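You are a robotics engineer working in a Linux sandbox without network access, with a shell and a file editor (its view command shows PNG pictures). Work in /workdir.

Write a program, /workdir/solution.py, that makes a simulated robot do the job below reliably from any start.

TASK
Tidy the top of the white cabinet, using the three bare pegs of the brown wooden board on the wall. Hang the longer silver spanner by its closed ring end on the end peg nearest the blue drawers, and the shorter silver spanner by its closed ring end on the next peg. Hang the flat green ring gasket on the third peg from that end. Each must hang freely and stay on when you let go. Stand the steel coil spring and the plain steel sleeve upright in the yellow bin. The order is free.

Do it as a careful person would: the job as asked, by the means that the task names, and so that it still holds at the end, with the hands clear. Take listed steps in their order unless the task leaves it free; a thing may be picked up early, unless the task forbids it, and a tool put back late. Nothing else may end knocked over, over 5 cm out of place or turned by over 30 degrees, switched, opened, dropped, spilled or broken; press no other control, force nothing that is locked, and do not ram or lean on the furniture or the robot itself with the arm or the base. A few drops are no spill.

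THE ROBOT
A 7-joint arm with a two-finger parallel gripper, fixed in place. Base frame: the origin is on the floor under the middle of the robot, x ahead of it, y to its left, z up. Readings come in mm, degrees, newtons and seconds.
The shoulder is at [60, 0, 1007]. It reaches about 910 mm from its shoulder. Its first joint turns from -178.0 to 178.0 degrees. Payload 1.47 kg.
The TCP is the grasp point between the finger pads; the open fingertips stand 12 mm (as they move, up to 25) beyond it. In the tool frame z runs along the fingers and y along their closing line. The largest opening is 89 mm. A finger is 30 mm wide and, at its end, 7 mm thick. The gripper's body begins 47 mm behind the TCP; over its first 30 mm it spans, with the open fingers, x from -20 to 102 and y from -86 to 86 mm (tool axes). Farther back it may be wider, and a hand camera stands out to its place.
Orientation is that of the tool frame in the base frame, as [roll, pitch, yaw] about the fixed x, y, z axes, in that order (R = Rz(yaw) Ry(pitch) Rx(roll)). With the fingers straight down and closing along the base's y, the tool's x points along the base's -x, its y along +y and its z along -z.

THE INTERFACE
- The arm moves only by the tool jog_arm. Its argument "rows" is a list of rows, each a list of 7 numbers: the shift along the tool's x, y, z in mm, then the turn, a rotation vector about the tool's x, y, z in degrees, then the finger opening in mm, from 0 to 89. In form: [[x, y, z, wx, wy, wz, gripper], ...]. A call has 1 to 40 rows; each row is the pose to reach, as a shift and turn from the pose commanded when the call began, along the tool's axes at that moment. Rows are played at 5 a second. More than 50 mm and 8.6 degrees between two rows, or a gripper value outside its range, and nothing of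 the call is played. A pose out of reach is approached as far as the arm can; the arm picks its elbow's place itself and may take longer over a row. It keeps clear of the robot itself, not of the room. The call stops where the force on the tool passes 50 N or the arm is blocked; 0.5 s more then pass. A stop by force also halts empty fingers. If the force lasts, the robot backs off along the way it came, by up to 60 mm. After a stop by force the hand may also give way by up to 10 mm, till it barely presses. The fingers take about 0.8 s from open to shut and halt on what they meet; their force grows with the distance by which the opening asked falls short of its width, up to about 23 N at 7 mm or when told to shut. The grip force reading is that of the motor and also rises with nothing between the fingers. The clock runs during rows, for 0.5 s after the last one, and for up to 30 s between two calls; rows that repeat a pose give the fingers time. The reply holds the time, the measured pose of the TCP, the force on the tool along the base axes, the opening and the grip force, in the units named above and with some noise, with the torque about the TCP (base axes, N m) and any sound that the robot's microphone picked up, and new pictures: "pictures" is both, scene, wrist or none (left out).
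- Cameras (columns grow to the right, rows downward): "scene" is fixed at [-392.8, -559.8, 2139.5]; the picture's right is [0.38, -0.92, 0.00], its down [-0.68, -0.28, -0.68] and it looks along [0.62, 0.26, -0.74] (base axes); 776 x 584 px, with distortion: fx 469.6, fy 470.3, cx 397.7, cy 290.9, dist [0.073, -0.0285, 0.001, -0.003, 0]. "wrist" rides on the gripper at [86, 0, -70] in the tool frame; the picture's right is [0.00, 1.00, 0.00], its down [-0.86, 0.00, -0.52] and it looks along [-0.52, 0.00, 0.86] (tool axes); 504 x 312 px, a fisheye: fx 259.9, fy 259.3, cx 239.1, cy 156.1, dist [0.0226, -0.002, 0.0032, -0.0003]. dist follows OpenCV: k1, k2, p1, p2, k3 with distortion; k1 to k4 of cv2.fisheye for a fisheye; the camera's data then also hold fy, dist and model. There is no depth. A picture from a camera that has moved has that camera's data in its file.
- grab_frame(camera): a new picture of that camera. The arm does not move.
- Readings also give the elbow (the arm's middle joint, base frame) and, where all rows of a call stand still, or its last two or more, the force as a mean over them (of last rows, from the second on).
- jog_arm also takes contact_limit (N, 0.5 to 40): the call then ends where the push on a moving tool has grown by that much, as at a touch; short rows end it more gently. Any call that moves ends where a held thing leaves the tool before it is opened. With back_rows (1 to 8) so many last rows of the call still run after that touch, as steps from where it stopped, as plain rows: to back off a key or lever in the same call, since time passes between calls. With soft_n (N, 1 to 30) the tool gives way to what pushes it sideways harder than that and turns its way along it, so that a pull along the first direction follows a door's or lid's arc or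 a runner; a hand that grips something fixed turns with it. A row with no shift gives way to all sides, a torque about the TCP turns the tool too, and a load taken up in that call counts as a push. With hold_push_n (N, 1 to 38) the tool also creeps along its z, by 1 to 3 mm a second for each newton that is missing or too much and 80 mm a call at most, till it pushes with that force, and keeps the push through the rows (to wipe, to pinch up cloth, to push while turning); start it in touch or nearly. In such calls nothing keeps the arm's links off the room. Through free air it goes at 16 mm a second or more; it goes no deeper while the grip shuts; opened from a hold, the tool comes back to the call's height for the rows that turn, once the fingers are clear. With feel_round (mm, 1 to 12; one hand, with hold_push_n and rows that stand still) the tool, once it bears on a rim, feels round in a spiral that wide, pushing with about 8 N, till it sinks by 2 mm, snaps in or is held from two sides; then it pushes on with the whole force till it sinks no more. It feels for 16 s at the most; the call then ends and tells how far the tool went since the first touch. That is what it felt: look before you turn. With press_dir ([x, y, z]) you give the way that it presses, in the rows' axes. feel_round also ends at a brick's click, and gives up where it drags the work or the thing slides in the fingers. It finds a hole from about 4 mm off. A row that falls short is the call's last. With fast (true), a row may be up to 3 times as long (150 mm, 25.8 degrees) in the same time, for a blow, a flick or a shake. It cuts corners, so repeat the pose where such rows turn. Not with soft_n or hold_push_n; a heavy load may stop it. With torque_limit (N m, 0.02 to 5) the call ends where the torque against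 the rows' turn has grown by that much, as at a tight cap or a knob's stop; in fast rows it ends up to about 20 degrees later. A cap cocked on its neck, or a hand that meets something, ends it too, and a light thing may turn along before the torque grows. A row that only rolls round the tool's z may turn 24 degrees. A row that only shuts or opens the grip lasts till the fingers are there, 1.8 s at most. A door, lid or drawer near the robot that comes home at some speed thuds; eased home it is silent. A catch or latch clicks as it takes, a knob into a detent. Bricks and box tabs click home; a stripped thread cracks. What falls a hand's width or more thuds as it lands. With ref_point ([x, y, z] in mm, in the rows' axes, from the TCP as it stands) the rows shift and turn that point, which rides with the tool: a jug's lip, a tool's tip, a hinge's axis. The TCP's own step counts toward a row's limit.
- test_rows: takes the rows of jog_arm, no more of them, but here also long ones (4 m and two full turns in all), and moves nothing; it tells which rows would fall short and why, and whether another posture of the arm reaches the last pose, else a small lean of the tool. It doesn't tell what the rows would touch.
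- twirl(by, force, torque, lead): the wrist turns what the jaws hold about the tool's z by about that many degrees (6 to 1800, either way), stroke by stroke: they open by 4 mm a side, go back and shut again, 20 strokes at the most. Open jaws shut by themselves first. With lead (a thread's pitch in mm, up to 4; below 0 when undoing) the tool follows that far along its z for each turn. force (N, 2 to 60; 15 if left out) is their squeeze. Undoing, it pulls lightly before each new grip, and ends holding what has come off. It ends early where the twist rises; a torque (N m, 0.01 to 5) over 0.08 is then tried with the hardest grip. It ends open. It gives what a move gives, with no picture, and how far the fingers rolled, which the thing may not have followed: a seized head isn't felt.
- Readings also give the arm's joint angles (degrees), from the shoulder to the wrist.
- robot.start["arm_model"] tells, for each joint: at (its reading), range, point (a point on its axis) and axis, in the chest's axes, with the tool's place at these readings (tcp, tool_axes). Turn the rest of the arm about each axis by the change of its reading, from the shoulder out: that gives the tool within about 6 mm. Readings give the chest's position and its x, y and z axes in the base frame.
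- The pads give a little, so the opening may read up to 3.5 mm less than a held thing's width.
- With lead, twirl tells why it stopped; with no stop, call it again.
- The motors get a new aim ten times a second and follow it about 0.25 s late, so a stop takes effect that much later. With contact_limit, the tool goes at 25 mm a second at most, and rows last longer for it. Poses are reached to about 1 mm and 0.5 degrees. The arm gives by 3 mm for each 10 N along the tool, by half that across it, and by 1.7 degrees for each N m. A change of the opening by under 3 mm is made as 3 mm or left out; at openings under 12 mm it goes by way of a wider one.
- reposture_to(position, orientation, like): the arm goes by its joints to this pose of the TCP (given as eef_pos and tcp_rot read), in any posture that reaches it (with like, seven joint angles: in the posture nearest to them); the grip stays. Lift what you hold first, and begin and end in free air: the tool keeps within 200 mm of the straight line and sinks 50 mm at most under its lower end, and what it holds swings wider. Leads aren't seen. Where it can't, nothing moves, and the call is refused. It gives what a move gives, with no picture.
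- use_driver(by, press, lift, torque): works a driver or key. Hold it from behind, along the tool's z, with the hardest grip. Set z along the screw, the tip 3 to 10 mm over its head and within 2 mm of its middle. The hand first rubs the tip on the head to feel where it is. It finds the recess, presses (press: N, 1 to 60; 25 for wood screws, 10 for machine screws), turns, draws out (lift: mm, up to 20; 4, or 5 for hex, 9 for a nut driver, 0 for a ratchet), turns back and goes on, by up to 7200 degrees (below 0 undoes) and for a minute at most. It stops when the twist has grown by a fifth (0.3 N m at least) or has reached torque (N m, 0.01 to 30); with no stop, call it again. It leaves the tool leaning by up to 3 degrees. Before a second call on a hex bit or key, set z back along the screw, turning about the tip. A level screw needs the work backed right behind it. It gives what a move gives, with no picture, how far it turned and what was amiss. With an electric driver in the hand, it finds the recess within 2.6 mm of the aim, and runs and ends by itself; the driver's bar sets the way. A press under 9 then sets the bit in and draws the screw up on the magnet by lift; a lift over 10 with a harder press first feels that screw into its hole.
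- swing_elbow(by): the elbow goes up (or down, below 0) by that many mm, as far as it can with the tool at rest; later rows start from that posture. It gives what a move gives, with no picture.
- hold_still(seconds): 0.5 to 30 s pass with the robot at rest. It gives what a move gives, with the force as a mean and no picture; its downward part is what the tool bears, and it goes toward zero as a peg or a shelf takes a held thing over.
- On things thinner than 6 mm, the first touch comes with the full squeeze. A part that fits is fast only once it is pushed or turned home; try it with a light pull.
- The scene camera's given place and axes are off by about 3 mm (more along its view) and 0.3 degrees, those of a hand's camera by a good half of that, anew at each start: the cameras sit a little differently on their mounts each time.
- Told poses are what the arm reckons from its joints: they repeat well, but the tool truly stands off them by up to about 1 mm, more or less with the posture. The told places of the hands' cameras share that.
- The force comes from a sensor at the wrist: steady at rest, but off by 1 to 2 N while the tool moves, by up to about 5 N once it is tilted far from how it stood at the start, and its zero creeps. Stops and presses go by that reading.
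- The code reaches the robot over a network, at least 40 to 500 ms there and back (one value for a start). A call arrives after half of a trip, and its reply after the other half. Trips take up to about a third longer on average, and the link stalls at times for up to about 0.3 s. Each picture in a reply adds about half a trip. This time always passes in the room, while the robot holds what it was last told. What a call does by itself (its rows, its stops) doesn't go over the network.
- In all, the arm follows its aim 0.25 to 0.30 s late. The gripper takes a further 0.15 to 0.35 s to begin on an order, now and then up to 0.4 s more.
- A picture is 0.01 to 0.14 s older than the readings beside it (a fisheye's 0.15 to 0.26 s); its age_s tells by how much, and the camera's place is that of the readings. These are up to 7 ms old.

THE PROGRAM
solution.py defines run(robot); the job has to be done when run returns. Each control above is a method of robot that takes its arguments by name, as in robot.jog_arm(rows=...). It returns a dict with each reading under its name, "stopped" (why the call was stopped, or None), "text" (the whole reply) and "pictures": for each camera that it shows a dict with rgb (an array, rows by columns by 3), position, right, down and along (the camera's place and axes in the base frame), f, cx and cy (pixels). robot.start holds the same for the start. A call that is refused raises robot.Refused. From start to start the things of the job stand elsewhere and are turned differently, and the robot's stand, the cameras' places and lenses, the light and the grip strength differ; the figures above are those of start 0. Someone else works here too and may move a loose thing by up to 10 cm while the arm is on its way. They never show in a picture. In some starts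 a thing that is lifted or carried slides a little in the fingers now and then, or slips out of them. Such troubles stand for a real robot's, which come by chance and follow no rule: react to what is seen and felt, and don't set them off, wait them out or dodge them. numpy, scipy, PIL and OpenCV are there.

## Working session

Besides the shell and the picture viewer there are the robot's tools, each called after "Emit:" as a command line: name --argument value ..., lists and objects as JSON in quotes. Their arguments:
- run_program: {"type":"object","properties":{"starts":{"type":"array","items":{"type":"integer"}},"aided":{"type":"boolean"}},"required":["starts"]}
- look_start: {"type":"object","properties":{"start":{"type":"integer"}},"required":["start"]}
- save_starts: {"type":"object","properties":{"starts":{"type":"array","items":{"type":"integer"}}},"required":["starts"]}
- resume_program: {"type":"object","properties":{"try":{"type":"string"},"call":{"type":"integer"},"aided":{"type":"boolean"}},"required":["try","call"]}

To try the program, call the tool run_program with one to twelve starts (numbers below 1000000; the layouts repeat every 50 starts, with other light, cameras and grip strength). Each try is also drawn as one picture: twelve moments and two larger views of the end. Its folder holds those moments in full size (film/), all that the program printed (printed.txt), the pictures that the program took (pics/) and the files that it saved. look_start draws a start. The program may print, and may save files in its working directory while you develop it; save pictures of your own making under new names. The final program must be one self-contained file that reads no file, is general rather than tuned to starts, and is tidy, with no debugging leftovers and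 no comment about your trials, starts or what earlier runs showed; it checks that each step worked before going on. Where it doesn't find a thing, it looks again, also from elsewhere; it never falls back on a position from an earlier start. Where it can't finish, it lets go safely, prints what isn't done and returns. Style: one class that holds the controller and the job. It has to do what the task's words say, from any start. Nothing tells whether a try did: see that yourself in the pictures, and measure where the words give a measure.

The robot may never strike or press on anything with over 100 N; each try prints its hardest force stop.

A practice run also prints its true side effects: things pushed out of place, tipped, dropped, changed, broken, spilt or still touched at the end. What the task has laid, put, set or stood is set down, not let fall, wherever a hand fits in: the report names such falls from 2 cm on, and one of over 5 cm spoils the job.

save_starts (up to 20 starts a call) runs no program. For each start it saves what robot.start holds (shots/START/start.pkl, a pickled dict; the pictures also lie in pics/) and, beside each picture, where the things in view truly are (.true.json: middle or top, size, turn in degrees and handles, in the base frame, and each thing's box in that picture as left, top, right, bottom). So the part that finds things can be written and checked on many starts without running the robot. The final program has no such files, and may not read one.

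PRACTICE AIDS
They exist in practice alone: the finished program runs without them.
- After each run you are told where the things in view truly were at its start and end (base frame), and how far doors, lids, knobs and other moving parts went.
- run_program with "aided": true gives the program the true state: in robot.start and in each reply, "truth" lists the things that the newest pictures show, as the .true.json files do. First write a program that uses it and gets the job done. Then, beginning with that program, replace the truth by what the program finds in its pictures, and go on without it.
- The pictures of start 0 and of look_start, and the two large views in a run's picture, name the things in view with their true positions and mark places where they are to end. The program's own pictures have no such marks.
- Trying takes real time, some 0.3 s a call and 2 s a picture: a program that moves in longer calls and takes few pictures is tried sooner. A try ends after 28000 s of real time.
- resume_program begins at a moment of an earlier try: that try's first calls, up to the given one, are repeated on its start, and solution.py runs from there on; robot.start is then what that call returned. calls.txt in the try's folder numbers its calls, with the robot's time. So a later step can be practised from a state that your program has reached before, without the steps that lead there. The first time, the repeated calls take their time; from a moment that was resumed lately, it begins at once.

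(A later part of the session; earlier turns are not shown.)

Emit:
run_program --starts '[100,101,102,103,104,105,106,107,108,109]' --aided true

```text
start 100: the program ran to its end; ended at 442 s after 247 calls; force stops 0; side effects: none; picture: runs/047_start100/film.png
truly, at the start (base frame, mm): twenty-two millimeter ring spanner middle [351.0, -463.0, 903.0], turned -34.0 degrees; seal ring board sixth peg top [756.0, 13.0, 1404.0], turned -135.0 degrees; fourteen millimeter ring spanner middle [198.0, -468.0, 903.0], turned 140.0 degrees; seal ring board fifth peg top [664.0, 105.0, 1404.0], turned -135.0 degrees; ring gasket middle [50.0, -513.0, 901.0], turned -41.0 degrees; seal ring board fourth peg top [572.0, 197.0, 1404.0], turned -135.0 degrees; seal spring middle [253.0, -841.0, 925.0], turned 80.0 degrees; yellow parts bin middle [196.0, -715.0, 935.0], turned 130.0 degrees; sleeve for shrinking middle [308.0, -586.0, 935.0], turned -101.0 degrees; o-ring middle [389.0, 382.0, 1379.0], turned 135.0 degrees; o-ring middle [400.0, 393.0, 1379.0], turned 135.0 degrees
truly, at the end (base frame, mm): twenty-two millimeter ring spanner middle [758.0, 16.0, 1267.0], turned 133.0 degrees; seal ring board sixth peg top [756.0, 13.0, 1404.0], turned -135.0 degrees; fourteen millimeter ring spanner middle [665.0, 106.0, 1311.0], turned -2.0 degrees; seal ring board fifth peg top [664.0, 105.0, 1404.0], turned -135.0 degrees; ring gasket middle [571.0, 196.0, 1370.0], turned 16.0 degrees; seal ring board fourth peg top [572.0, 197.0, 1404.0], turned -135.0 degrees; seal spring middle [194.0, -751.0, 929.0], turned 98.0 degrees; yellow parts bin middle [196.0, -715.0, 935.0], turned 130.0 degrees; sleeve for shrinking middle [159.0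, -709.0, 939.0], turned -86.0 degrees; o-ring middle [481.0, 290.0, 1379.0], turned 135.0 degrees; o-ring middle [492.0, 301.0, 1379.0], turned 135.0 degrees; o-ring middle [389.0, 382.0, 1379.0], turned 135.0 degrees; o-ring middle [400.0, 393.0, 1379.0], turned 135.0 degrees
truly, parts that move: o-ring drawer bank number thirty-two drawer slides from 0 (shut) to 158 (open) mm: 0 at the start, 0 to 0 on the way, 0 at the end; o-ring drawer bank number thirty-three drawer slides from 0 (shut) to 158 (open) mm: 0 at the start, 0 to 0 on the way, 0 at the end; o-ring drawer bank number twenty-six drawer slides from 0 (shut) to 158 (open) mm: 0 at the start, 0 to 0 on the way, 0 at the end; o-ring drawer bank number thirty-one drawer slides from 0 (shut) to 158 (open) mm: 0 at the start, 0 to 0 on the way, 0 at the end; o-ring drawer bank number twenty-seven drawer slides from 0 (shut) to 158 (open) mm: 0 at the start, 0 to 0 on the way, 0 at the end; o-ring drawer bank number twenty-five drawer slides from 0 (shut) to 158 (open) mm: 0 at the start, 0 to 0 on the way, 0 at the end; o-ring drawer bank number twenty drawer slides from 0 (shut) to 158 (open) mm: 0 at the start, 0 to 0 on the way, 0 at the end; seal parts cabinet carbon rings drawer slides from 0 (shut) to 396 (open) mm: 0 at the start, 0 to 0 on the way, 0 at the end
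All is done. [248]
real 679s robot 442s calls 248

start 101: the program ran to its end; ended at 504 s after 258 calls; force stops 0; side effects: none; picture: runs/047_start101/film.png
truly, at the start (base frame, mm): twenty-two millimeter ring spanner middle [519.0, -498.0, 903.0], turned 126.0 degrees; seal ring board sixth peg top [827.0, 13.0, 1404.0], turned -135.0 degrees; fourteen millimeter ring spanner middle [296.0, -485.0, 903.0], turned -36.0 degrees; seal ring board fifth peg top [735.0, 105.0, 1404.0], turned -135.0 degrees; ring gasket middle [135.0, -487.0, 901.0], turned 42.0 degrees; seal ring board fourth peg top [643.0, 197.0, 1404.0], turned -135.0 degrees; seal spring middle [68.0, -566.0, 925.0], turned 88.0 degrees; yellow parts bin middle [21.0, -812.0, 935.0], turned 109.0 degrees; sleeve for shrinking middle [556.0, -679.0, 935.0], turned -157.0 degrees; o-ring middle [552.0, 290.0, 1379.0], turned 135.0 degrees; o-ring middle [563.0, 301.0, 1379.0], turned 135.0 degrees
truly, at the end (base frame, mm): twenty-two millimeter ring spanner middle [827.0, 14.0, 1267.0], turned 87.0 degrees; seal ring board sixth peg top [827.0, 13.0, 1404.0], turned -135.0 degrees; fourteen millimeter ring spanner middle [737.0, 107.0, 1311.0], turned 24.0 degrees; seal ring board fifth peg top [735.0, 105.0, 1404.0], turned -135.0 degrees; ring gasket middle [642.0, 195.0, 1373.0], turned 136.0 degrees; seal ring board fourth peg top [643.0, 197.0, 1404.0], turned -135.0 degrees; seal spring middle [63.0, -826.0, 929.0], turned 83.0 degrees; yellow parts bin middle [21.0, -812.0, 935.0], turned 109.0 degrees; sleeve for shrinking middle [-2.0, -820.0, 939.0], turned -173.0 degrees; o-ring middle [552.0, 290.0, 1379.0], turned 135.0 degrees; o-ring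 middle [563.0, 301.0, 1379.0], turned 135.0 degrees; o-ring middle [460.0, 382.0, 1379.0], turned 135.0 degrees; o-ring middle [471.0, 393.0, 1379.0], turned 135.0 degrees
truly, parts that move: o-ring drawer bank number nineteen drawer slides from 0 (shut) to 158 (open) mm: 0 at the start, 0 to 0 on the way, 0 at the end; o-ring drawer bank number twenty-five drawer slides from 0 (shut) to 158 (open) mm: 0 at the start, 0 to 0 on the way, 0 at the end; o-ring drawer bank number thirty-two drawer slides from 0 (shut) to 158 (open) mm: 0 at the start, 0 to 0 on the way, 0 at the end; o-ring drawer bank number thirty-three drawer slides from 0 (shut) to 158 (open) mm: 0 at the start, 0 to 0 on the way, 0 at the end; o-ring drawer bank number twenty-six drawer slides from 0 (shut) to 158 (open) mm: 0 at the start, 0 to 0 on the way, 0 at the end; o-ring drawer bank number thirty-one drawer slides from 0 (shut) to 158 (open) mm: 0 at the start, 0 to 0 on the way, 0 at the end; o-ring drawer bank number twenty-seven drawer slides from 0 (shut) to 158 (open) mm: 0 at the start, 0 to 0 on the way, 0 at the end; o-ring drawer bank number twenty drawer slides from 0 (shut) to 158 (open) mm: 0 at the start, 0 to 0 on the way, 0 at the end
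All is done. [259]
real 836s robot 504s calls 259

start 102: the program ran to its end; ended at 467 s after 272 calls; force stops 0; side effects: none; picture: runs/047_start102/film.png
truly, at the start (base frame, mm): twenty-two millimeter ring spanner middle [424.0, -299.0, 903.0], turned -56.0 degrees; seal ring board sixth peg top [827.0, 155.0, 1404.0], turned -135.0 degrees; fourteen millimeter ring spanner middle [322.0, -350.0, 903.0], turned -45.0 degrees; seal ring board fifth peg top [735.0, 247.0, 1404.0], turned -135.0 degrees; ring gasket middle [151.0, -361.0, 901.0], turned 6.0 degrees; seal ring board fourth peg top [643.0, 339.0, 1404.0], turned -135.0 degrees; seal spring middle [465.0, -619.0, 925.0], turned 63.0 degrees; yellow parts bin middle [236.0, -594.0, 935.0], turned 48.0 degrees; sleeve for shrinking middle [332.0, -506.0, 935.0], turned 96.0 degrees; o-ring middle [552.0, 432.0, 1379.0], turned 135.0 degrees; o-ring middle [563.0, 443.0, 1379.0], turned 135.0 degrees
truly, at the end (base frame, mm): twenty-two millimeter ring spanner middle [828.0, 156.0, 1267.0], turned -179.0 degrees; seal ring board sixth peg top [827.0, 155.0, 1404.0], turned -135.0 degrees; fourteen millimeter ring spanner middle [736.0, 248.0, 1311.0], turned 52.0 degrees; seal ring board fifth peg top [735.0, 247.0, 1404.0], turned -135.0 degrees; ring gasket middle [641.0, 337.0, 1370.0], turned 134.0 degrees; seal ring board fourth peg top [643.0, 339.0, 1404.0], turned -135.0 degrees; seal spring middle [216.0, -572.0, 929.0], turned 45.0 degrees; yellow parts bin middle [236.0, -594.0, 935.0], turned 48.0 degrees; sleeve for shrinking middle [283.0, -635.0, 939.0], turned 103.0 degrees; seal parts cabinet carbon rings drawer middle [190.0, -473.0,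 794.0], slid to 0.0 (shut 0.0, open 396.0); o-ring drawer bank number thirty-four drawer middle [287.0, -679.0, 1251.0], slid to 0.0 (shut 0.0, open 158.0); o-ring drawer bank number thirty-three drawer middle [396.0, -570.0, 1251.0], slid to 0.0 (shut 0.0, open 158.0); stubby screwdriver middle [-40.0, -596.0, 916.0], turned -135.0 degrees; packing foam middle [184.0, -849.0, 913.0]; o-ring drawer bank number thirty-five drawer middle [177.0, -789.0, 1251.0], slid to 0.0 (shut 0.0, open 158.0); o-ring drawer bank number twenty-eight drawer middle [287.0, -679.0, 1346.0], slid to 0.0 (shut 0.0, open 158.0)
truly, parts that move: o-ring drawer bank number nineteen drawer slides from 0 (shut) to 158 (open) mm: 0 at the start, 0 to 0 on the way, 0 at the end; o-ring drawer bank number thirty-two drawer slides from 0 (shut) to 158 (open) mm: 0 at the start, 0 to 0 on the way, 0 at the end; o-ring drawer bank number thirty-three drawer slides from 0 (shut) to 158 (open) mm: 0 at the start, 0 to 0 on the way, 0 at the end; o-ring drawer bank number twenty-six drawer slides from 0 (shut) to 158 (open) mm: 0 at the start, 0 to 0 on the way, 0 at the end; o-ring drawer bank number thirty-one drawer slides from 0 (shut) to 158 (open) mm: 0 at the start, 0 to 0 on the way, 0 at the end; o-ring drawer bank number twenty-seven drawer slides from 0 (shut) to 158 (open) mm: 0 at the start, 0 to 0 on the way, 0 at the end; o-ring drawer bank number twenty-five drawer slides from 0 (shut) to 158 (open) mm: 0 at the start, 0 to 0 on the way, 0 at the end; o-ring drawer bank number twenty drawer slides from 0 (shut) to 158 (open) mm: 0 at the start, 0 to 0 on the way, 0 at the end
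All is done. [273]
real 757s robot 467s calls 273

start 103: the program ran to its end; ended at 405 s after 255 calls; force stops 0; side effects: none; picture: runs/047_start103/film.png
truly, at the start (base frame, mm): twenty-two millimeter ring spanner middle [543.0, -49.0, 903.0], turned 0.0 degrees; seal ring board sixth peg top [525.0, 544.0, 1404.0], turned -90.0 degrees; fourteen millimeter ring spanner middle [465.0, -184.0, 903.0], turned -174.0 degrees; seal ring board fifth peg top [395.0, 544.0, 1404.0], turned -90.0 degrees; ring gasket middle [504.0, -297.0, 901.0], turned 141.0 degrees; seal ring board fourth peg top [265.0, 544.0, 1404.0], turned -90.0 degrees; seal spring middle [748.0, -441.0, 925.0], turned 8.0 degrees; yellow parts bin middle [600.0, -486.0, 935.0], turned -96.0 degrees; sleeve for shrinking middle [765.0, -331.0, 935.0], turned -68.0 degrees; o-ring drawer bank number thirty-one drawer middle [733.0, 38.0, 1251.0], slid to 0.0 (shut 0.0, open 158.0); o-ring drawer bank number twenty-five drawer middle [733.0, 38.0, 1346.0], slid to 0.0 (shut 0.0, open 158.0); o-ring drawer bank number thirty-two drawer middle [733.0, -117.0, 1251.0], slid to 0.0 (shut 0.0, open 158.0); o-ring drawer bank number twenty-six drawer middle [733.0, -117.0, 1346.0], slid to 0.0 (shut 0.0, open 158.0)
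truly, at the end (base frame, mm): twenty-two millimeter ring spanner middle [525.0, 546.0, 1267.0], turned -153.0 degrees; seal ring board sixth peg top [525.0, 544.0, 1404.0], turned -90.0 degrees; fourteen millimeter ring spanner middle [395.0, 547.0, 1311.0], turned 74.0 degrees; seal ring board fifth peg top [395.0, 544.0, 1404.0], turned -90.0 degrees; ring gasket middle [266.0, 542.0, 1373.0], turned -179.0 degrees; seal ring board fourth peg top [265.0, 544.0, 1404.0], turned -90.0 degrees; seal spring middle [568.0, -487.0, 929.0], turned -87.0 degrees; yellow parts bin middle [600.0, -486.0, 935.0], turned -96.0 degrees; sleeve for shrinking middle [656.0, -493.0, 939.0], turned -48.0 degrees; o-ring middle [135.0, 545.0, 1379.0], turned -180.0 degrees; o-ring middle [135.0, 561.0, 1379.0], turned 180.0 degrees; o-ring middle [5.0, 545.0, 1379.0], turned -180.0 degrees; o-ring middle [5.0, 561.0, 1379.0], turned 180.0 degrees
truly, parts that move: o-ring drawer bank number thirty-one drawer slides from 0 (shut) to 158 (open) mm: 0 at the start, 0 to 0 on the way, 0 at the end; o-ring drawer bank number twenty-five drawer slides from 0 (shut) to 158 (open) mm: 0 at the start, 0 to 0 on the way, 0 at the end; o-ring drawer bank number thirty-two drawer slides from 0 (shut) to 158 (open) mm: 0 at the start, 0 to 0 on the way, 0 at the end; o-ring drawer bank number twenty-six drawer slides from 0 (shut) to 158 (open) mm: 0 at the start, 0 to 0 on the way, 0 at the end; o-ring drawer bank number nineteen drawer slides from 0 (shut) to 158 (open) mm: 0 at the start, 0 to 0 on the way, 0 at the end; o-ring drawer bank number thirty-three drawer slides from 0 (shut) to 158 (open) mm: 0 at the start, 0 to 0 on the way, 0 at the end; o-ring drawer bank number twenty-seven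 drawer slides from 0 (shut) to 158 (open) mm: 0 at the start, 0 to 0 on the way, 0 at the end; o-ring drawer bank number twenty drawer slides from 0 (shut) to 158 (open) mm: 0 at the start, 0 to 0 on the way, 0 at the end
All is done. [256]
real 689s robot 405s calls 256

start 104: the program ran to its end; ended at 516 s after 249 calls; force stops 0; side effects: none; picture: runs/047_start104/film.png
truly, at the start (base frame, mm): twenty-two millimeter ring spanner middle [362.0, -220.0, 903.0], turned 0.0 degrees; seal ring board sixth peg top [375.0, 394.0, 1404.0], turned -90.0 degrees; fourteen millimeter ring spanner middle [287.0, -341.0, 903.0], turned -1.0 degrees; seal ring board fifth peg top [245.0, 394.0, 1404.0], turned -90.0 degrees; ring gasket middle [303.0, -474.0, 901.0], turned 6.0 degrees; seal ring board fourth peg top [115.0, 394.0, 1404.0], turned -90.0 degrees; seal spring middle [381.0, -285.0, 925.0], turned 91.0 degrees; yellow parts bin middle [639.0, -555.0, 935.0], turned 92.0 degrees; sleeve for shrinking middle [579.0, -328.0, 935.0], turned -76.0 degrees; o-ring drawer bank number thirty-one drawer middle [583.0, -112.0, 1251.0], slid to 0.0 (shut 0.0, open 158.0); o-ring drawer bank number twenty-five drawer middle [583.0, -112.0, 1346.0], slid to 0.0 (shut 0.0, open 158.0); o-ring drawer bank number nineteen drawer middle [583.0, -112.0, 1441.0], slid to 0.0 (shut 0.0, open 158.0); o-ring drawer bank number thirty-two drawer middle [583.0, -267.0, 1251.0], slid to 0.0 (shut 0.0, open 158.0); o-ring drawer bank number twenty-six drawer middle [583.0, -267.0, 1346.0], slid to 0.0 (shut 0.0, open 158.0); o-ring drawer bank number thirteen drawer middle [583.0, -112.0, 1536.0], slid to 0.0 (shut 0.0, open 158.0); o-ring drawer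 bank number twenty drawer middle [583.0, -267.0, 1441.0], slid to 0.0 (shut 0.0, open 158.0)
truly, at the end (base frame, mm): twenty-two millimeter ring spanner middle [375.0, 395.0, 1267.0], turned 146.0 degrees; seal ring board sixth peg top [375.0, 394.0, 1404.0], turned -90.0 degrees; fourteen millimeter ring spanner middle [245.0, 396.0, 1311.0], turned 65.0 degrees; seal ring board fifth peg top [245.0, 394.0, 1404.0], turned -90.0 degrees; ring gasket middle [116.0, 390.0, 1370.0], turned 140.0 degrees; seal ring board fourth peg top [115.0, 394.0, 1404.0], turned -90.0 degrees; seal spring middle [614.0, -554.0, 929.0], turned 122.0 degrees; yellow parts bin middle [639.0, -555.0, 935.0], turned 92.0 degrees; sleeve for shrinking middle [674.0, -552.0, 939.0], turned -61.0 degrees; o-ring middle [-15.0, 395.0, 1379.0], turned -180.0 degrees; o-ring middle [-15.0, 411.0, 1379.0], turned 180.0 degrees; o-ring middle [-145.0, 395.0, 1379.0], turned -180.0 degrees; o-ring middle [-145.0, 411.0, 1379.0], turned 180.0 degrees
truly, parts that move: o-ring drawer bank number thirty-one drawer slides from 0 (shut) to 158 (open) mm: 0 at the start, 0 to 0 on the way, 0 at the end; o-ring drawer bank number twenty-five drawer slides from 0 (shut) to 158 (open) mm: 0 at the start, 0 to 0 on the way, 0 at the end; o-ring drawer bank number nineteen drawer slides from 0 (shut) to 158 (open) mm: 0 at the start, 0 to 0 on the way, 0 at the end; o-ring drawer bank number thirty-two drawer slides from 0 (shut) to 158 (open) mm: 0 at the start, 0 to 0 on the way, 0 at the end; o-ring drawer bank number twenty-six drawer slides from 0 (shut) to 158 (open) mm: 0 at the start, 0 to 0 on the way, 0 at the end; o-ring drawer bank number thirteen drawer slides from 0 (shut) to 158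 (open) mm: 0 at the start, 0 to 0 on the way, 0 at the end; o-ring drawer bank number twenty drawer slides from 0 (shut) to 158 (open) mm: 0 at the start, 0 to 0 on the way, 0 at the end; o-ring drawer bank number thirty-three drawer slides from 0 (shut) to 158 (open) mm: 0 at the start, 0 to 0 on the way, 0 at the end
All is done. [250]
real 940s robot 516s calls 250

start 105: the program ran to its end; ended at 536 s after 271 calls; force stops 0; side effects: none; picture: runs/047_start105/film.png
truly, at the start (base frame, mm): twenty-two millimeter ring spanner middle [463.0, -20.0, 903.0], turned 0.0 degrees; seal ring board sixth peg top [475.0, 594.0, 1404.0], turned -90.0 degrees; fourteen millimeter ring spanner middle [422.0, -120.0, 903.0], turned 0.0 degrees; seal ring board fifth peg top [345.0, 594.0, 1404.0], turned -90.0 degrees; ring gasket middle [454.0, -250.0, 901.0], turned -105.0 degrees; seal ring board fourth peg top [215.0, 594.0, 1404.0], turned -90.0 degrees; seal spring middle [695.0, -230.0, 925.0], turned -59.0 degrees; yellow parts bin middle [498.0, -552.0, 935.0], turned 109.0 degrees; sleeve for shrinking middle [697.0, -104.0, 935.0], turned -162.0 degrees; o-ring drawer bank number thirty-one drawer middle [683.0, 88.0, 1251.0], slid to 0.0 (shut 0.0, open 158.0); o-ring drawer bank number twenty-five drawer middle [683.0, 88.0, 1346.0], slid to 0.0 (shut 0.0, open 158.0); o-ring drawer bank number thirty-two drawer middle [683.0, -67.0, 1251.0], slid to 0.0 (shut 0.0, open 158.0); o-ring drawer bank number twenty-six drawer middle [683.0, -67.0, 1346.0], slid to 0.0 (shut 0.0, open 158.0); o-ring drawer bank number nineteen drawer middle [683.0, 88.0, 1441.0], slid to 0.0 (shut 0.0, open 158.0); o-ring drawer bank number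 twenty drawer middle [683.0, -67.0, 1441.0], slid to 0.0 (shut 0.0, open 158.0); o-ring drawer bank number thirty-three drawer middle [683.0, -222.0, 1251.0], slid to 0.0 (shut 0.0, open 158.0)
truly, at the end (base frame, mm): twenty-two millimeter ring spanner middle [475.0, 595.0, 1267.0], turned 82.0 degrees; seal ring board sixth peg top [475.0, 594.0, 1404.0], turned -90.0 degrees; fourteen millimeter ring spanner middle [345.0, 596.0, 1311.0], turned 177.0 degrees; seal ring board fifth peg top [345.0, 594.0, 1404.0], turned -90.0 degrees; ring gasket middle [216.0, 591.0, 1373.0], turned 1.0 degrees; seal ring board fourth peg top [215.0, 594.0, 1404.0], turned -90.0 degrees; seal spring middle [473.0, -561.0, 929.0], turned -117.0 degrees; yellow parts bin middle [498.0, -552.0, 935.0], turned 109.0 degrees; sleeve for shrinking middle [557.0, -533.0, 939.0], turned -161.0 degrees; o-ring middle [85.0, 595.0, 1379.0], turned -180.0 degrees; o-ring middle [85.0, 611.0, 1379.0], turned 180.0 degrees; o-ring middle [-45.0, 595.0, 1379.0], turned -180.0 degrees; o-ring middle [-45.0, 611.0, 1379.0], turned 180.0 degrees
truly, parts that move: o-ring drawer bank number thirty-one drawer slides from 0 (shut) to 158 (open) mm: 0 at the start, 0 to 0 on the way, 0 at the end; o-ring drawer bank number twenty-five drawer slides from 0 (shut) to 158 (open) mm: 0 at the start, 0 to 0 on the way, 0 at the end; o-ring drawer bank number thirty-two drawer slides from 0 (shut) to 158 (open) mm: 0 at the start, 0 to 0 on the way, 0 at the end; o-ring drawer bank number twenty-six drawer slides from 0 (shut) to 158 (open) mm: 0 at the start, 0 to 0 on the way, 0 at the end; o-ring drawer bank number nineteen drawer slides from 0 (shut) to 158 (open) mm: 0 at the start, 0 to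 0 on the way, 0 at the end; o-ring drawer bank number twenty drawer slides from 0 (shut) to 158 (open) mm: 0 at the start, 0 to 0 on the way, 0 at the end; o-ring drawer bank number thirty-three drawer slides from 0 (shut) to 158 (open) mm: 0 at the start, 0 to 0 on the way, 0 at the end; o-ring drawer bank number thirteen drawer slides from 0 (shut) to 158 (open) mm: 0 at the start, 0 to 0 on the way, 0 at the end
Setback: the sleeve is not seen where it was. [178]
All is done. [272]
real 845s robot 536s calls 272

start 106: the program ran to its end; ended at 916 s after 455 calls; force stops 0; side effects: spring tipped; picture: runs/047_start106/film.png
truly, at the start (base frame, mm): twenty-two millimeter ring spanner middle [586.0, -48.0, 903.0], turned -179.0 degrees; seal ring board sixth peg top [525.0, 544.0, 1404.0], turned -90.0 degrees; fourteen millimeter ring spanner middle [502.0, -145.0, 903.0], turned 0.0 degrees; seal ring board fifth peg top [395.0, 544.0, 1404.0], turned -90.0 degrees; ring gasket middle [474.0, -267.0, 901.0], turned 33.0 degrees; seal ring board fourth peg top [265.0, 544.0, 1404.0], turned -90.0 degrees; seal spring middle [815.0, -355.0, 925.0], turned -53.0 degrees; yellow parts bin middle [592.0, -521.0, 935.0], turned -9.0 degrees; sleeve for shrinking middle [799.0, -172.0, 935.0], turned -53.0 degrees; o-ring drawer bank number thirty-one drawer middle [733.0, 38.0, 1251.0], slid to 0.0 (shut 0.0, open 158.0); o-ring drawer bank number twenty-five drawer middle [733.0, 38.0, 1346.0], slid to 0.0 (shut 0.0, open 158.0); o-ring drawer bank number thirty-two drawer middle [733.0, -117.0, 1251.0], slid to 0.0 (shut 0.0, open 158.0); o-ring drawer bank number twenty-six drawer middle [733.0, -117.0, 1346.0], slid to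 0.0 (shut 0.0, open 158.0)
truly, at the end (base frame, mm): twenty-two millimeter ring spanner middle [525.0, 547.0, 1267.0], turned 107.0 degrees; seal ring board sixth peg top [525.0, 544.0, 1404.0], turned -90.0 degrees; fourteen millimeter ring spanner middle [395.0, 545.0, 1311.0], turned -171.0 degrees; seal ring board fifth peg top [395.0, 544.0, 1404.0], turned -90.0 degrees; ring gasket middle [265.0, 543.0, 1374.0], turned 180.0 degrees; seal ring board fourth peg top [265.0, 544.0, 1404.0], turned -90.0 degrees; seal spring middle [594.0, -489.0, 929.0], turned -147.0 degrees; yellow parts bin middle [592.0, -521.0, 935.0], turned -9.0 degrees; sleeve for shrinking middle [583.0, -579.0, 939.0], turned -98.0 degrees; o-ring middle [135.0, 545.0, 1379.0], turned -180.0 degrees; o-ring middle [135.0, 561.0, 1379.0], turned 180.0 degrees; o-ring middle [5.0, 545.0, 1379.0], turned -180.0 degrees; o-ring middle [5.0, 561.0, 1379.0], turned 180.0 degrees
truly, parts that move: o-ring drawer bank number thirty-one drawer slides from 0 (shut) to 158 (open) mm: 0 at the start, 0 to 0 on the way, 0 at the end; o-ring drawer bank number twenty-five drawer slides from 0 (shut) to 158 (open) mm: 0 at the start, 0 to 0 on the way, 0 at the end; o-ring drawer bank number thirty-two drawer slides from 0 (shut) to 158 (open) mm: 0 at the start, 0 to 0 on the way, 0 at the end; o-ring drawer bank number twenty-six drawer slides from 0 (shut) to 158 (open) mm: 0 at the start, 0 to 0 on the way, 0 at the end; o-ring drawer bank number thirty-three drawer slides from 0 (shut) to 158 (open) mm: 0 at the start, 0 to 0 on the way, 0 at the end; o-ring drawer bank number twenty-seven drawer slides from 0 (shut) to 158 (open) mm: 0 at the start, 0 to 0 on the way, 0 at the end; o-ring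 drawer bank number twenty drawer slides from 0 (shut) to 158 (open) mm: 0 at the start, 0 to 0 on the way, 0 at the end; o-ring drawer bank number thirty-four drawer slides from 0 (shut) to 158 (open) mm: 0 at the start, 0 to 0 on the way, 0 at the end
Setback: the coil spring left the fingers. [199]
Setback: the coil spring left the fingers. [266]
Setback: the coil spring is not seen where it was. [294]
Setback: the coil spring is not seen where it was. [324]
Setback: the coil spring can't be taken. [343]
Setback: the coil spring is not seen where it was. [396]
All is done. [456]
real 1379s robot 916s calls 456

start 107: the program ran to its end; ended at 536 s after 286 calls; force stops 0; side effects: none; picture: runs/047_start107/film.png
truly, at the start (base frame, mm): twenty-two millimeter ring spanner middle [421.0, -363.0, 903.0], turned -36.0 degrees; seal ring board sixth peg top [827.0, 84.0, 1404.0], turned -135.0 degrees; fourteen millimeter ring spanner middle [263.0, -406.0, 903.0], turned 134.0 degrees; seal ring board fifth peg top [735.0, 176.0, 1404.0], turned -135.0 degrees; ring gasket middle [155.0, -462.0, 901.0], turned -98.0 degrees; seal ring board fourth peg top [643.0, 268.0, 1404.0], turned -135.0 degrees; seal spring middle [450.0, -698.0, 925.0], turned 151.0 degrees; yellow parts bin middle [58.0, -768.0, 935.0], turned -170.0 degrees; sleeve for shrinking middle [377.0, -530.0, 935.0], turned 84.0 degrees
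truly, at the end (base frame, mm): twenty-two millimeter ring spanner middle [826.0, 83.0, 1266.0], turned -29.0 degrees; seal ring board sixth peg top [827.0, 84.0, 1404.0], turned -135.0 degrees; fourteen millimeter ring spanner middle [735.0, 176.0, 1311.0], turned 2.0 degrees; seal ring board fifth peg top [735.0, 176.0, 1404.0], turned -135.0 degrees; ring gasket middle [640.0, 267.0, 1370.0], turned -45.0 degrees; seal ring board fourth peg top [643.0, 268.0, 1404.0], turned -135.0 degrees; seal spring middle [48.0, -706.0, 929.0], turned 121.0 degrees; yellow parts bin middle [58.0, -768.0, 935.0], turned -170.0 degrees; sleeve for shrinking middle [63.0, -796.0, 939.0], turned 71.0 degrees; o-ring middle [552.0, 361.0, 1379.0], turned 135.0 degrees; o-ring middle [563.0, 372.0, 1379.0], turned 135.0 degrees; o-ring middle [460.0, 453.0, 1379.0], turned 135.0 degrees; o-ring middle [471.0, 464.0, 1379.0], turned 135.0 degrees
truly, parts that move: o-ring drawer bank number thirty-one drawer slides from 0 (shut) to 158 (open) mm: 0 at the start, 0 to 0 on the way, 0 at the end; o-ring drawer bank number twenty-five drawer slides from 0 (shut) to 158 (open) mm: 0 at the start, 0 to 0 on the way, 0 at the end; o-ring drawer bank number thirty-two drawer slides from 0 (shut) to 158 (open) mm: 0 at the start, 0 to 0 on the way, 0 at the end; o-ring drawer bank number nineteen drawer slides from 0 (shut) to 158 (open) mm: 0 at the start, 0 to 0 on the way, 0 at the end; o-ring drawer bank number twenty-six drawer slides from 0 (shut) to 158 (open) mm: 0 at the start, 0 to 0 on the way, 0 at the end; o-ring drawer bank number twenty drawer slides from 0 (shut) to 158 (open) mm: 0 at the start, 0 to 0 on the way, 0 at the end; o-ring drawer bank number thirteen drawer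 slides from 0 (shut) to 158 (open) mm: 0 at the start, 0 to 0 on the way, 0 at the end; o-ring drawer bank number thirty-three drawer slides from 0 (shut) to 158 (open) mm: 0 at the start, 0 to 0 on the way, 0 at the end
Setback: the sleeve is not seen where it was. [170]
All is done. [287]
real 849s robot 536s calls 287

start 108: the program ran to its end; ended at 551 s after 282 calls; force stops 0; side effects: none; picture: runs/047_start108/film.png
truly, at the start (base frame, mm): twenty-two millimeter ring spanner middle [444.0, -410.0, 903.0], turned 134.0 degrees; seal ring board sixth peg top [827.0, 84.0, 1404.0], turned -135.0 degrees; fourteen millimeter ring spanner middle [327.0, -406.0, 903.0], turned -54.0 degrees; seal ring board fifth peg top [735.0, 176.0, 1404.0], turned -135.0 degrees; ring gasket middle [148.0, -444.0, 901.0], turned -161.0 degrees; seal ring board fourth peg top [643.0, 268.0, 1404.0], turned -135.0 degrees; seal spring middle [252.0, -537.0, 925.0], turned -154.0 degrees; yellow parts bin middle [335.0, -740.0, 935.0], turned 124.0 degrees; sleeve for shrinking middle [549.0, -640.0, 935.0], turned -48.0 degrees; o-ring middle [552.0, 361.0, 1379.0], turned 135.0 degrees
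truly, at the end (base frame, mm): twenty-two millimeter ring spanner middle [829.0, 86.0, 1267.0], turned -50.0 degrees; seal ring board sixth peg top [827.0, 84.0, 1404.0], turned -135.0 degrees; fourteen millimeter ring spanner middle [737.0, 178.0, 1311.0], turned -162.0 degrees; seal ring board fifth peg top [735.0, 176.0, 1404.0], turned -135.0 degrees; ring gasket middle [640.0, 266.0, 1370.0], turned -45.0 degrees; seal ring board fourth peg top [643.0, 268.0, 1404.0], turned -135.0 degrees; seal spring middle [381.0, -743.0, 929.0], turned -155.0 degrees; yellow parts bin middle [336.0, -740.0, 935.0], turned 124.0 degrees; sleeve for shrinking middle [317.0, -754.0, 939.0], turned -48.0 degrees; o-ring middle [552.0, 361.0, 1379.0], turned 135.0 degrees; o-ring middle [563.0, 372.0, 1379.0], turned 135.0 degrees; o-ring middle [460.0, 453.0, 1379.0], turned 135.0 degrees; o-ring middle [471.0, 464.0, 1379.0], turned 135.0 degrees
truly, parts that move: o-ring drawer bank number nineteen drawer slides from 0 (shut) to 158 (open) mm: 0 at the start, 0 to 0 on the way, 0 at the end; o-ring drawer bank number thirteen drawer slides from 0 (shut) to 158 (open) mm: 0 at the start, 0 to 0 on the way, 0 at the end; o-ring drawer bank number thirty-two drawer slides from 0 (shut) to 158 (open) mm: 0 at the start, 0 to 0 on the way, 0 at the end; o-ring drawer bank number thirty-one drawer slides from 0 (shut) to 158 (open) mm: 0 at the start, 0 to 0 on the way, 0 at the end; o-ring drawer bank number twenty-six drawer slides from 0 (shut) to 158 (open) mm: 0 at the start, 0 to 0 on the way, 0 at the end; o-ring drawer bank number twenty-five drawer slides from 0 (shut) to 158 (open) mm: 0 at the start, 0 to 0 on the way, 0 at the end; o-ring drawer bank number thirty-three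 drawer slides from 0 (shut) to 158 (open) mm: 0 at the start, 0 to 0 on the way, 0 at the end; o-ring drawer bank number twenty drawer slides from 0 (shut) to 158 (open) mm: 0 at the start, 0 to 0 on the way, 0 at the end
All is done. [283]
real 894s robot 550s calls 283

start 109: the program ran to its end; ended at 765 s after 403 calls; force stops 0; side effects: yellow bin was pushed out of place; picture: runs/047_start109/film.png
truly, at the start (base frame, mm): twenty-two millimeter ring spanner middle [427.0, -341.0, 903.0], turned -45.0 degrees; seal ring board sixth peg top [827.0, 84.0, 1404.0], turned -135.0 degrees; fourteen millimeter ring spanner middle [307.0, -376.0, 903.0], turned 124.0 degrees; seal ring board fifth peg top [735.0, 176.0, 1404.0], turned -135.0 degrees; ring gasket middle [192.0, -457.0, 901.0], turned -78.0 degrees; seal ring board fourth peg top [643.0, 268.0, 1404.0], turned -135.0 degrees; seal spring middle [417.0, -584.0, 925.0], turned -61.0 degrees; yellow parts bin middle [329.0, -762.0, 935.0], turned 144.0 degrees; sleeve for shrinking middle [633.0, -535.0, 935.0], turned 138.0 degrees; o-ring middle [552.0, 361.0, 1379.0], turned 135.0 degrees; o-ring middle [563.0, 372.0, 1379.0], turned 135.0 degrees
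truly, at the end (base frame, mm): twenty-two millimeter ring spanner middle [829.0, 86.0, 1267.0], turned -10.0 degrees; seal ring board sixth peg top [827.0, 84.0, 1404.0], turned -135.0 degrees; fourteen millimeter ring spanner middle [737.0, 178.0, 1311.0], turned -32.0 degrees; seal ring board fifth peg top [735.0, 176.0, 1404.0], turned -135.0 degrees; ring gasket middle [641.0, 266.0, 1374.0], turned -45.0 degrees; seal ring board fourth peg top [643.0, 268.0, 1404.0], turned -135.0 degrees; yellow parts bin middle [388.0, -786.0, 935.0], turned 135.0 degrees; o-ring middle [552.0, 361.0, 1379.0], turned 135.0 degrees; o-ring middle [563.0, 372.0, 1379.0], turned 135.0 degrees; o-ring middle [460.0, 453.0, 1379.0], turned 135.0 degrees; o-ring middle [471.0, 464.0, 1379.0], turned 135.0 degrees
truly, parts that move: o-ring drawer bank number thirty-one drawer slides from 0 (shut) to 158 (open) mm: 0 at the start, 0 to 0 on the way, 0 at the end; o-ring drawer bank number twenty-five drawer slides from 0 (shut) to 158 (open) mm: 0 at the start, 0 to 0 on the way, 0 at the end; o-ring drawer bank number thirty-two drawer slides from 0 (shut) to 158 (open) mm: 0 at the start, 0 to 0 on the way, 0 at the end; o-ring drawer bank number nineteen drawer slides from 0 (shut) to 158 (open) mm: 0 at the start, 0 to 0 on the way, 0 at the end; o-ring drawer bank number twenty-six drawer slides from 0 (shut) to 158 (open) mm: 0 at the start, 0 to 0 on the way, 0 at the end; o-ring drawer bank number twenty drawer slides from 0 (shut) to 158 (open) mm: 0 at the start, 0 to 0 on the way, 0 at the end; o-ring drawer bank number thirteen drawer slides from 0 (shut) to 158 (open) mm: 0 at the start, 0 to 0 on the way, 0 at the end; o-ring drawer bank number thirty-three drawer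 slides from 0 (shut) to 158 (open) mm: 0 at the start, 0 to 0 on the way, 0 at the end
Setback: the sleeve is not seen where it was. [212]
Setback: the sleeve left the fingers. [249]
Setback: the hand touched something on its way in. [343]
Setback: the sleeve left the fingers. [344]
All is done. [404]
real 1324s robot 764s calls 404
```

```bash
cd /workdir; awk '/^PLAN sleeve/{f=1} f' runs/047_start109/calls.log | grep -vE "look \['wrist'\]|sweep rep|sweep>jog" | sed 's/>in_halves>sweep//g; s/ real.*//' | cut -c1-190 | head -150
```

```text
PLAN sleeve tilt 50  cost 9 merit 14 
203 take>grip jog 4 t 367.7 at [  76.8 -541.5 1069. ] q [-39  -7   8 124 -56  29  75] F [0.1, -0.5, 0.1] w 60.0  
   locate take>see_around>see_again sleeve 1 0.43 [ 299.8 -614.4  900. ] 0 tilt 0/0 err [-0.2  0.5  0. ]
206 take>go_in>jog jog 18 t 376.8 at [ 218.2 -587.2 1022. ] q [-43  20   4  99 -58  23  71] F [0.4, -0.3, 0.1] w 60.0  
   locate take>go_in>see_around>see_again sleeve 1 0.45 [ 301.1 -614.8  900. ] 0 tilt 0/0 err [1.1 0.1 0. ]
209 take>go_in>jog jog 8 t 381.9 at [ 268.7 -604.5  978.7] q [-43  32   2  88 -59  20  70] F [0.1, -0.4, 0.3] w 60.0  
   TRUTH moved sleeve [633.0, -535.0, 935.0] [564.0, -475.0, 935.0] tilt 0
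   locate take>go_in>see_around>see_again sleeve 1 0.13 [ 313.5 -613.1  900. ] 0 tilt 0/0 err [104.7   8.1   0. ]
SAY Setback: the sleeve is not seen where it was.
212 back_out>jog jog 25 t 389.1 at [  76.7 -541.6 1069.5] q [-35  -6   5 124 -56  30  75] F [0.2, -0.4, 0.1] w 60.0  
213 open_hand>grip jog 4 t 391.2 at [  76.8 -541.8 1069.4] q [-35  -6   5 124 -56  30  75] F [0.2, -0.4, 0.2] w 88.9  
   locate survey>search bin 5 0.62 [ 246.2 -986.4  900. ] 97 err [1.1 0.  0. ] -0.8
   locate survey>search sleeve 5 0.48 [ 209.  -621.2  900. ] 0 tilt 0/0 err [ 0.1 -0.   0. ]
   locate survey>search spring 5 0.51 [ 267.2 -951.2  904. ] 0 tilt 0/0 err [-2.4  0.9  0. ]
PLAN sleeve tilt 45  cost 9 merit 14 
234 take>grip jog 4 t 429.7 at [  71.  -650.1 1069.8] q [-36 -11 -10 131  26  18 -34] F [0.2, -0.7, -0.2] w 60.0  
   locate take>see_around>see_again sleeve 1 0.42 [ 208.1 -621.8  900. ] 0 tilt 0/0 err [-0.8 -0.6  0. ]
237 take>go_in>jog jog 12 t 436.2 at [ 148.5 -633.8 1022.7] q [-32   7 -11 118  38  13 -44] F [0.2, -0.5, 0.1] w 60.0  
   locate take>go_in>see_around>see_again sleeve 1 0.46 [ 209.9 -620.9  900. ] 0 tilt 0/0 err [1.1 0.4 0. ]
240 take>go_in>jog jog 8 t 441.3 at [ 199.8 -624.3  979.4] q [-35  20  -7 108  45  11 -49] F [0.1, -0.5, 0.1] w 60.0  
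   locate take>go_in>see_around>see_again sleeve 1 0.45 [ 209.9 -621.6  900. ] 0 tilt 0/0 err [ 1.1 -0.4  0. ]
243 take>jog jog 1 t 443.9 at [ 201.6 -623.4  969.5] q [-36  21  -5 107  47  10 -51] F [0.6, -0.8, 0.4] w 59.7  
244 take>grip jog 4 t 446.0 at [ 201.6 -623.4  969.7] q [-36  21  -5 107  47  10 -51] F [0.6, -1.1, 0.8] w 43.3  
245 take>back_out>jog jog 26 t 452.0 at [  70.7 -730.7 1069.9] q [-45  -9 -11 127  37  24 -52] F [0.1, -0.5, -3.6] w 43.3  
   slide true [-0.6  0.3 -0.4] tilt 0
SAY Setback: the sleeve left the fingers.
249 open_hand>grip jog 4 t 458.3 at [   9.6 -946.6 1082.7] q [-54  -7 -24 122  36  25 -59] F [0.2, -0.6, 0.0] w 0.0  
250 open_hand>grip jog 4 t 461.1 at [   9.6 -946.6 1082.7] q [-54  -7 -24 122  36  25 -59] F [0.3, -0.5, 0.0] w 88.9  
   locate survey>search bin 5 0.63 [ 245.8 -985.8  900. ] 98 err [0.6 0.4 0. ] 0.2
   locate survey>search sleeve 5 0.29 [ 249.8 -951.8  904. ] 0 tilt 0/94 err [185.   28.5  15. ]
   locate survey>search sleeve 5 0.30 [ 268.2 -951.8  974. ] 0 tilt 180/94 err [203.5  28.5  15. ] 63
   locate survey>search sleeve 5 0.47 [  52.1 -948.3  926. ] -66 tilt 94/94 err [ 1.6  0.1 -0.3] -3
   locate survey>search spring 5 0.50 [ 267.8 -951.8  904. ] 0 tilt 0/0 err [-2.   0.2  0. ]
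PLAN sleeve tilt 90f LYING cost 10 merit 9 park
269 take>grip jog 4 t 502.6 at [  44.7 -980.9 1036.1] q [ -88   31   10   64    6   83 -149] F [0.6, -0.6, 0.0] w 59.7  
   locate take>see_around>see_again sleeve 1 0.44 [  51.4 -948.1  926. ] -66 tilt 94/94 err [ 0.9  0.3 -0.3] -3
   locate take>see_around bin 1 0.49 [ 245.8 -986.1  900. ] 98 err [0.6 0.1 0. ] 0.0
   locate take>see_around spring 1 0.42 [ 266.  -952.1  904. ] 0 tilt 0/0 err [-3.8 -0.1  0. ]
272 take>go_in>jog jog 8 t 507.4 at [  61.8 -999.2  990.4] q [ -88   36    9   64    5   78 -150] F [0.1, -0.3, -0.2] w 59.7  
   locate take>go_in>see_around>see_again sleeve 1 0.41 [  51.5 -947.9  926. ] -67 tilt 94/94 err [ 0.7  0.3 -0.3] -4
   locate take>go_in>see_around bin 1 0.38 [ 244.8 -985.1  900. ] 98 err [-0.4  1.1  0. ] 0.2
   locate take>go_in>see_around spring 1 0.42 [ 267.6 -952.5  904. ] 0 tilt 0/0 err [-2.2 -0.6  0. ]
275 take>go_in>jog jog 6 t 511.8 at [  67.8 -995.9  945.1] q [ -87   38    9   68    5   72 -150] F [-0.1, -0.6, 0.1] w 59.7  
   locate take>go_in>see_around>see_again sleeve 1 0.44 [  51.9 -948.4  926. ] -67 tilt 94/94 err [ 0.9 -0.3 -0.3] -4
   locate take>go_in>see_around bin 1 0.32 [ 245.1 -985.3  900. ] 99 err [-0.1  0.9  0. ] 0.6
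   locate take>go_in>see_around spring 1 0.32 [ 267.9 -952.5  904. ] 0 tilt 0/0 err [-1.9 -0.6  0. ]
278 take>jog jog 1 t 514.6 at [  70.1 -995.9  936.2] q [ -87   38    9   69    5   71 -150] F [0.5, -0.5, 0.2] w 59.7  
279 take>grip jog 4 t 516.7 at [  70.2 -995.9  936.3] q [ -87   38    9   69    5   71 -150] F [0.4, -1.0, 0.3] w 43.3  
280 take>back_out>jog jog 14 t 520.2 at [  44.  -980.9 1036.2] q [ -88   30    9   66    6   82 -149] F [0.7, -0.3, -3.4] w 43.3  
285 park>set_down>go_in>jog jog 7 t 530.7 at [ -33.3 -923.7  982.3] q [ -97   15   22   96   -4   74 -150] F [0.4, -0.6, -3.3] w 43.3  
286 park>set_down>jog jog 31 t 535.6 at [ -34.1 -923.7  937.5] q [ -96   16   21  102   -4   66 -150] F [0.2, -0.4, -1.9] w 43.3 stopped in row 21: the force on the tool changed by as much a
287 park>set_down>grip jog 4 t 537.5 at [ -34.2 -923.7  937.4] q [ -96   16   21  102   -4   66 -150] F [0.4, -0.5, 0.1] w 60.0  
288 park>set_down>back_out>jog jog 12 t 540.6 at [ -34.7 -923.5 1036.6] q [ -95   14   20   88   -3   82 -150] F [0.2, -0.3, 0.2] w 60.0  
   TRUTH moved sleeve [208.0, -627.0, 924.0] [177.0, -500.0, 924.0] tilt 94
   locate park>see_again sleeve 1 0.41 [ -64.  -881.9  926. ] -60 tilt 94/94 err [ 0.6  0.4 -0.3] -4
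PLAN sleeve tilt 65 LYING cost 0 merit 10 park
293 take>grip jog 4 t 554.1 at [ -35.  -930.7 1035. ] q [-83  42  -1  45  12 119  24] F [0.3, -0.4, 0.2] w 60.0  
   locate take>see_around>see_again sleeve 1 0.49 [ -64.5 -883.   926. ] -59 tilt 94/94 err [ 0.4 -0.6 -0.3] -3
   locate take>see_around bin 1 -0.01 [ 144.4 -879.2  900. ] 147 err [-100.8  107.     0. ] 48.6
296 take>go_in>jog jog 6 t 558.8 at [ -36.1 -931.4  985.4] q [-82  38  -2  59  12 109  22] F [0.5, -1.2, 0.2] w 60.0  
   locate take>go_in>see_around>see_again sleeve 1 0.46 [ -66. -883.  926.] -58 tilt 94/94 err [-0.7 -0.4 -0.3] -2
   locate take>go_in>see_around bin 1 -0.02 [ 143.  -872.5  900. ] 132 err [-102.2  113.7    0. ] 33.6
   locate take>go_in>see_around spring 1 0.00 [ 267.8 -951.8  904. ] 0 tilt 0/0 err [-2.   0.2  0. ]
299 take>go_in>jog jog 5 t 562.8 at [ -35.2 -931.7  945.1] q [-81  39  -2  64  11 104  20] F [0.5, -0.4, 0.4] w 60.0  
   locate take>go_in>see_around>see_again sleeve 1 0.38 [ -66.4 -883.1  926. ] -58 tilt 94/94 err [-0.9 -0.4 -0.3] -2
   locate take>go_in>see_around bin 1 0.00 [ 128.7 -926.1  900. ] 152 err [-116.5   60.1    0. ] 54.2
   locate take>go_in>see_around spring 1 0.00 [ 267.8 -951.8  904. ] 0 tilt 0/0 err [-2.   0.2  0. ]
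302 take>jog jog 1 t 565.8 at [ -36.3 -931.3  934.7] q [-81  38  -2  67  11 101  19] F [0.5, -0.9, 0.2] w 60.0  
303 take>grip jog 4 t 567.9 at [ -36.2 -931.2  934.7] q [-81  38  -2  67  11 101  19] F [0.8, -1.0, 0.9] w 43.7  
304 take>back_out>jog jog 11 t 571.7 at [ -35.5 -930.8 1035. ] q [-82  42  -3  46  13 119  24] F [0.2, -0.2, -3.4] w 43.7  
311 park>set_down>go_in>jog jog 7 t 588.4 at [ -71.3 -913.1 1001.8] q [-132  -28   58  143  146   16 -125] F [0.4, -0.8, -3.1] w 43.7  
312 park>set_down>jog jog 31 t 593.4 at [ -70.5 -912.9  955.3] q [-143  -28   68  146  156   24 -133] F [0.1, -0.7, -3.1] w 43.7 stopped in row 22: the force on the tool changed by as much a
313 park>set_down>grip jog 4 t 595.3 at [ -70.5 -912.9  955.3] q [-143  -28   69  146  156   24 -133] F [0.7, -0.5, -0.1] w 59.7  
314 park>set_down>back_out>jog jog 12 t 598.4 at [ -69.5 -913.1 1056.3] q [-119  -28   46  140  130    9 -112] F [0.4, -0.8, 0.2] w 59.7  
   TRUTH moved sleeve [177.0, -500.0, 924.0] [163.0, -495.0, 935.0] tilt 0
   locate park>see_again sleeve 1 0.55 [ -59.8 -919.4  900. ] -33 tilt 0/0 err [ 0.6 -0.6  0. ]
PLAN sleeve tilt 45  cost 9 merit 13 
318 take>grip jog 4 t 608.0 at [ -67.1 -916.7 1069.4] q [-132  -32   46  137   65   35  -59] F [0.5, -0.8, -0.1] w 59.7  
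   locate take>see_around>see_again sleeve 1 0.59 [ -60.4 -919.2  900. ] -33 tilt 0/0 err [ 0.1 -0.4  0. ]
321 take>go_in>jog jog 6 t 612.2 at [ -68.6 -914.8 1024.2] q [-129  -28   49  141   70   27  -64] F [0.4, -1.0, 0.1] w 59.7  
   locate take>go_in>see_around>see_again sleeve 1 0.57 [ -60.7 -919.6  900. ] -33 tilt 0/0 err [-0.3 -0.8  0. ]
324 take>go_in>jog jog 6 t 616.3 at [ -68.3 -915.9  978.4] q [-128  -20   51  143   80   18  -75] F [0.0, -0.7, 0.3] w 59.7  
   locate take>go_in>see_around>see_again sleeve 1 0.49 [ -60.4 -919.8  900. ] -33 tilt 0/0 err [ 0.1 -1.   0. ]
327 take>jog jog 1 t 618.8 at [ -68.6 -916.6  969.5] q [-127  -18   51  142   82   16  -78] F [0.5, -0.4, 0.0] w 59.7  
328 take>grip jog 4 t 620.9 at [ -68.1 -916.7  969.7] q [-127  -18   51  142   82   16  -78] F [0.7, -0.5, 0.1] w 42.9  
329 take>back_out>jog jog 12 t 624.0 at [ -64.8 -916.3 1069.8] q [-131  -32   46  137   64   34  -58] F [0.4, -0.6, -3.5] w 42.9  
   slide true [ 0.   0.1 -0.1] tilt 0
   slide true [ 0.1 -0.1  0.4] tilt 0
   locate stand_in_bin>set_down>watch>see_again bin 1 0.46 [ 245.2 -988.2  900. ] 98 err [ 0.  -2.1  0. ] 0.3
342 stand_in_bin>set_down>go_in>jog jog 25 t 646.0 at [  217.5 -1018.   1024.6] q [-77  43  -2  62  40  43 -58] F [0.6, -0.7, -3.1] w 42.6 stopped in row 23: the force on the tool changed by
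SAY Setback: the hand touched something on its way in.
343 back_out>jog jog 21 t 650.8 at [   61.1 -1024.6  1074.5] q [-85  15  -3  95  46  45 -72] F [0.4, -0.5, 0.2] w 33.4 stopped in row 21: the held thing left the tool; the commanded pose is 
SAY Setback: the sleeve left the fingers.
344 back_out>jog jog 1 t 651.7 at [   62.5 -1025.3  1074.6] q [-85  15  -3  95  46  46 -72] F [0.7, -0.8, -0.1] w 33.4  
345 open_hand>grip jog 4 t 653.8 at [   62.6 -1025.2  1074.6] q [-85  15  -3  95  46  45 -72] F [0.6, -0.8, 0.0] w 0.0  
346 open_hand>grip jog 4 t 656.3 at [   62.5 -1025.3  1074.6] q [-85  15  -3  95  46  45 -72] F [0.5, -0.7, -0.1] w 88.9  
   TRUTH moved spring [373.0, -752.0, 929.0] [432.0, -782.0, 929.0] tilt 0
   TRUTH moved bin [329.0, -762.0, 935.0] [388.0, -786.0, 935.0] tilt 0
   locate survey>search bin 5 0.62 [ 307.1 -959.7  900. ] 90 err [2.7 1.8 0. ] -0.4
   locate survey>search sleeve 5 0.31 [ 342.8 -932.   904. ] 0 tilt 0/94 err [378.4 100.7  15. ]
   locate survey>search sleeve 5 0.29 [ 341.2 -933.5  974. ] 0 tilt 180/94 err [376.9  99.2  15. ] -8
   locate survey>search sleeve 5 0.51 [   -0.8 -1029.1   926. ] -174 tilt 94/94 err [ 0.1  0.1 -0.3] -2
   locate survey>search spring 5 0.43 [ 332.2 -931.5  904. ] 0 tilt 0/0 err [-0.4  0.   0. ]
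PLAN sleeve tilt 56 LYING cost 1 merit 17 
366 take>grip jog 4 t 696.6 at [  -58.7 -1034.7  1033.6] q [-96   5  -1 110  42  51  99] F [0.4, -0.8, 0.2] w 60.0  
   locate take>see_around>see_again sleeve 1 0.44 [   -0.2 -1029.9   926. ] -175 tilt 94/94 err [ 0.7 -0.1 -0.3] -3
369 take>go_in>jog jog 6 t 701.8 at [  -58.5 -1035.6   984.6] q [-95   8  -1 114  46  45  94] F [0.8, -1.0, 0.2] w 60.0  
   locate take>go_in>see_around>see_again sleeve 1 0.37 [    0.6 -1030.6   926. ] -176 tilt 94/94 err [ 1.5 -0.6 -0.3] -4
372 take>go_in>jog jog 5 t 705.7 at [  -58.7 -1034.    943.7] q [-95  11  -1 116  50  41  89] F [0.8, -0.5, 0.4] w 60.0  
   locate take>go_in>see_around>see_again sleeve 1 0.36 [    0.8 -1030.5   926. ] -176 tilt 94/94 err [ 1.6 -0.1 -0.3] -4
375 take>jog jog 1 t 708.2 at [  -57.8 -1034.2   934. ] q [-94  11  -1 117  51  39  88] F [0.6, -0.3, 0.4] w 60.0  
376 take>grip jog 4 t 710.3 at [  -58.1 -1034.5   934. ] q [-94  11  -1 117  51  39  88] F [0.1, -0.1, 0.4] w 42.6  
377 take>back_out>jog jog 11 t 713.2 at [  -58.6 -1034.4  1033.6] q [-94   5  -4 110  42  51  99] F [0.4, -0.6, -3.3] w 42.6  
   slide true [-0.   0.8  1.3] tilt 0
   locate stand_in_bin>set_down>watch>see_again bin 1 0.47 [ 304.6 -961.5  900. ] 90 err [ 0.2 -0.1  0. ] 0.1
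387 stand_in_bin>set_down>go_in>jog jog 28 t 738.0 at [ 283.3 -986.4  982.1] q [-56  53 -25  61  74  26 -64] F [0.8, -0.5, -2.8] w 42.6  
   slide true [0.3 0.8 1. ] tilt 0
   locate stand_in_bin>set_down>go_in>watch>see_again bin 1 0.47 [ 307.6 -963.7  900. ] 90 err [ 3.1 -2.3  0. ] 0.5
390 stand_in_bin>set_down>jog jog 23 t 743.0 at [ 295.5 -988.   960.9] q [-57  58 -24  56  74  26 -64] F [0.5, -1.0, -1.0] w 42.6 stopped in row 14: the force on the tool changed by as much 
391 stand_in_bin>set_down>grip jog 4 t 745.1 at [ 295.5 -988.   960.8] q [-57  58 -24  56  74  26 -64] F [0.2, -0.7, 0.7] w 60.0  
392 stand_in_bin>set_down>back_out>jog jog 31 t 752.1 at [  93.8 -955.9 1060.9] q [-50  10 -25 110  75  21 -83] F [0.4, -0.8, 0.7] w 60.0  
   locate stand_in_bin>confirm>seen_done sleeve 1 0.43 [ 307.3 -990.2  904. ] -9 tilt 0/0 err [ 0.  -0.7  0. ]
   fit confirm>seen_done 0.00 [-81.8  -8.9 -39.8  -7.9]
   fit confirm>seen_done 0.00 [-81.8  -8.9 -39.8  -7.9]
   fit confirm>seen_done 0.00 [-81.8  -8.9 -39.8  -7.9]
   locate confirm>seen_done sleeve 1 0.42 [ 306.9 -990.   904. ] -9 tilt 0/0 err [-0.4 -0.5  0. ]
   locate confirm>seen_done spring 1 0.52 [ 331.7 -931.7  904. ] 0 tilt 0/0 err [-1.  -0.2  0. ]
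   fit confirm>seen_done 0.58 [-43.6   0.    0.8   1.1]
   fit confirm>seen_done 0.29 [-37.4   5.2  -1.8   7.5]
   fit confirm>seen_done 0.57 [-44.5  -1.2   1.    0.9]
   fit confirm>seen_done 0.52 [-39.2   0.    1.5   0.6]
SAY All is done.
```

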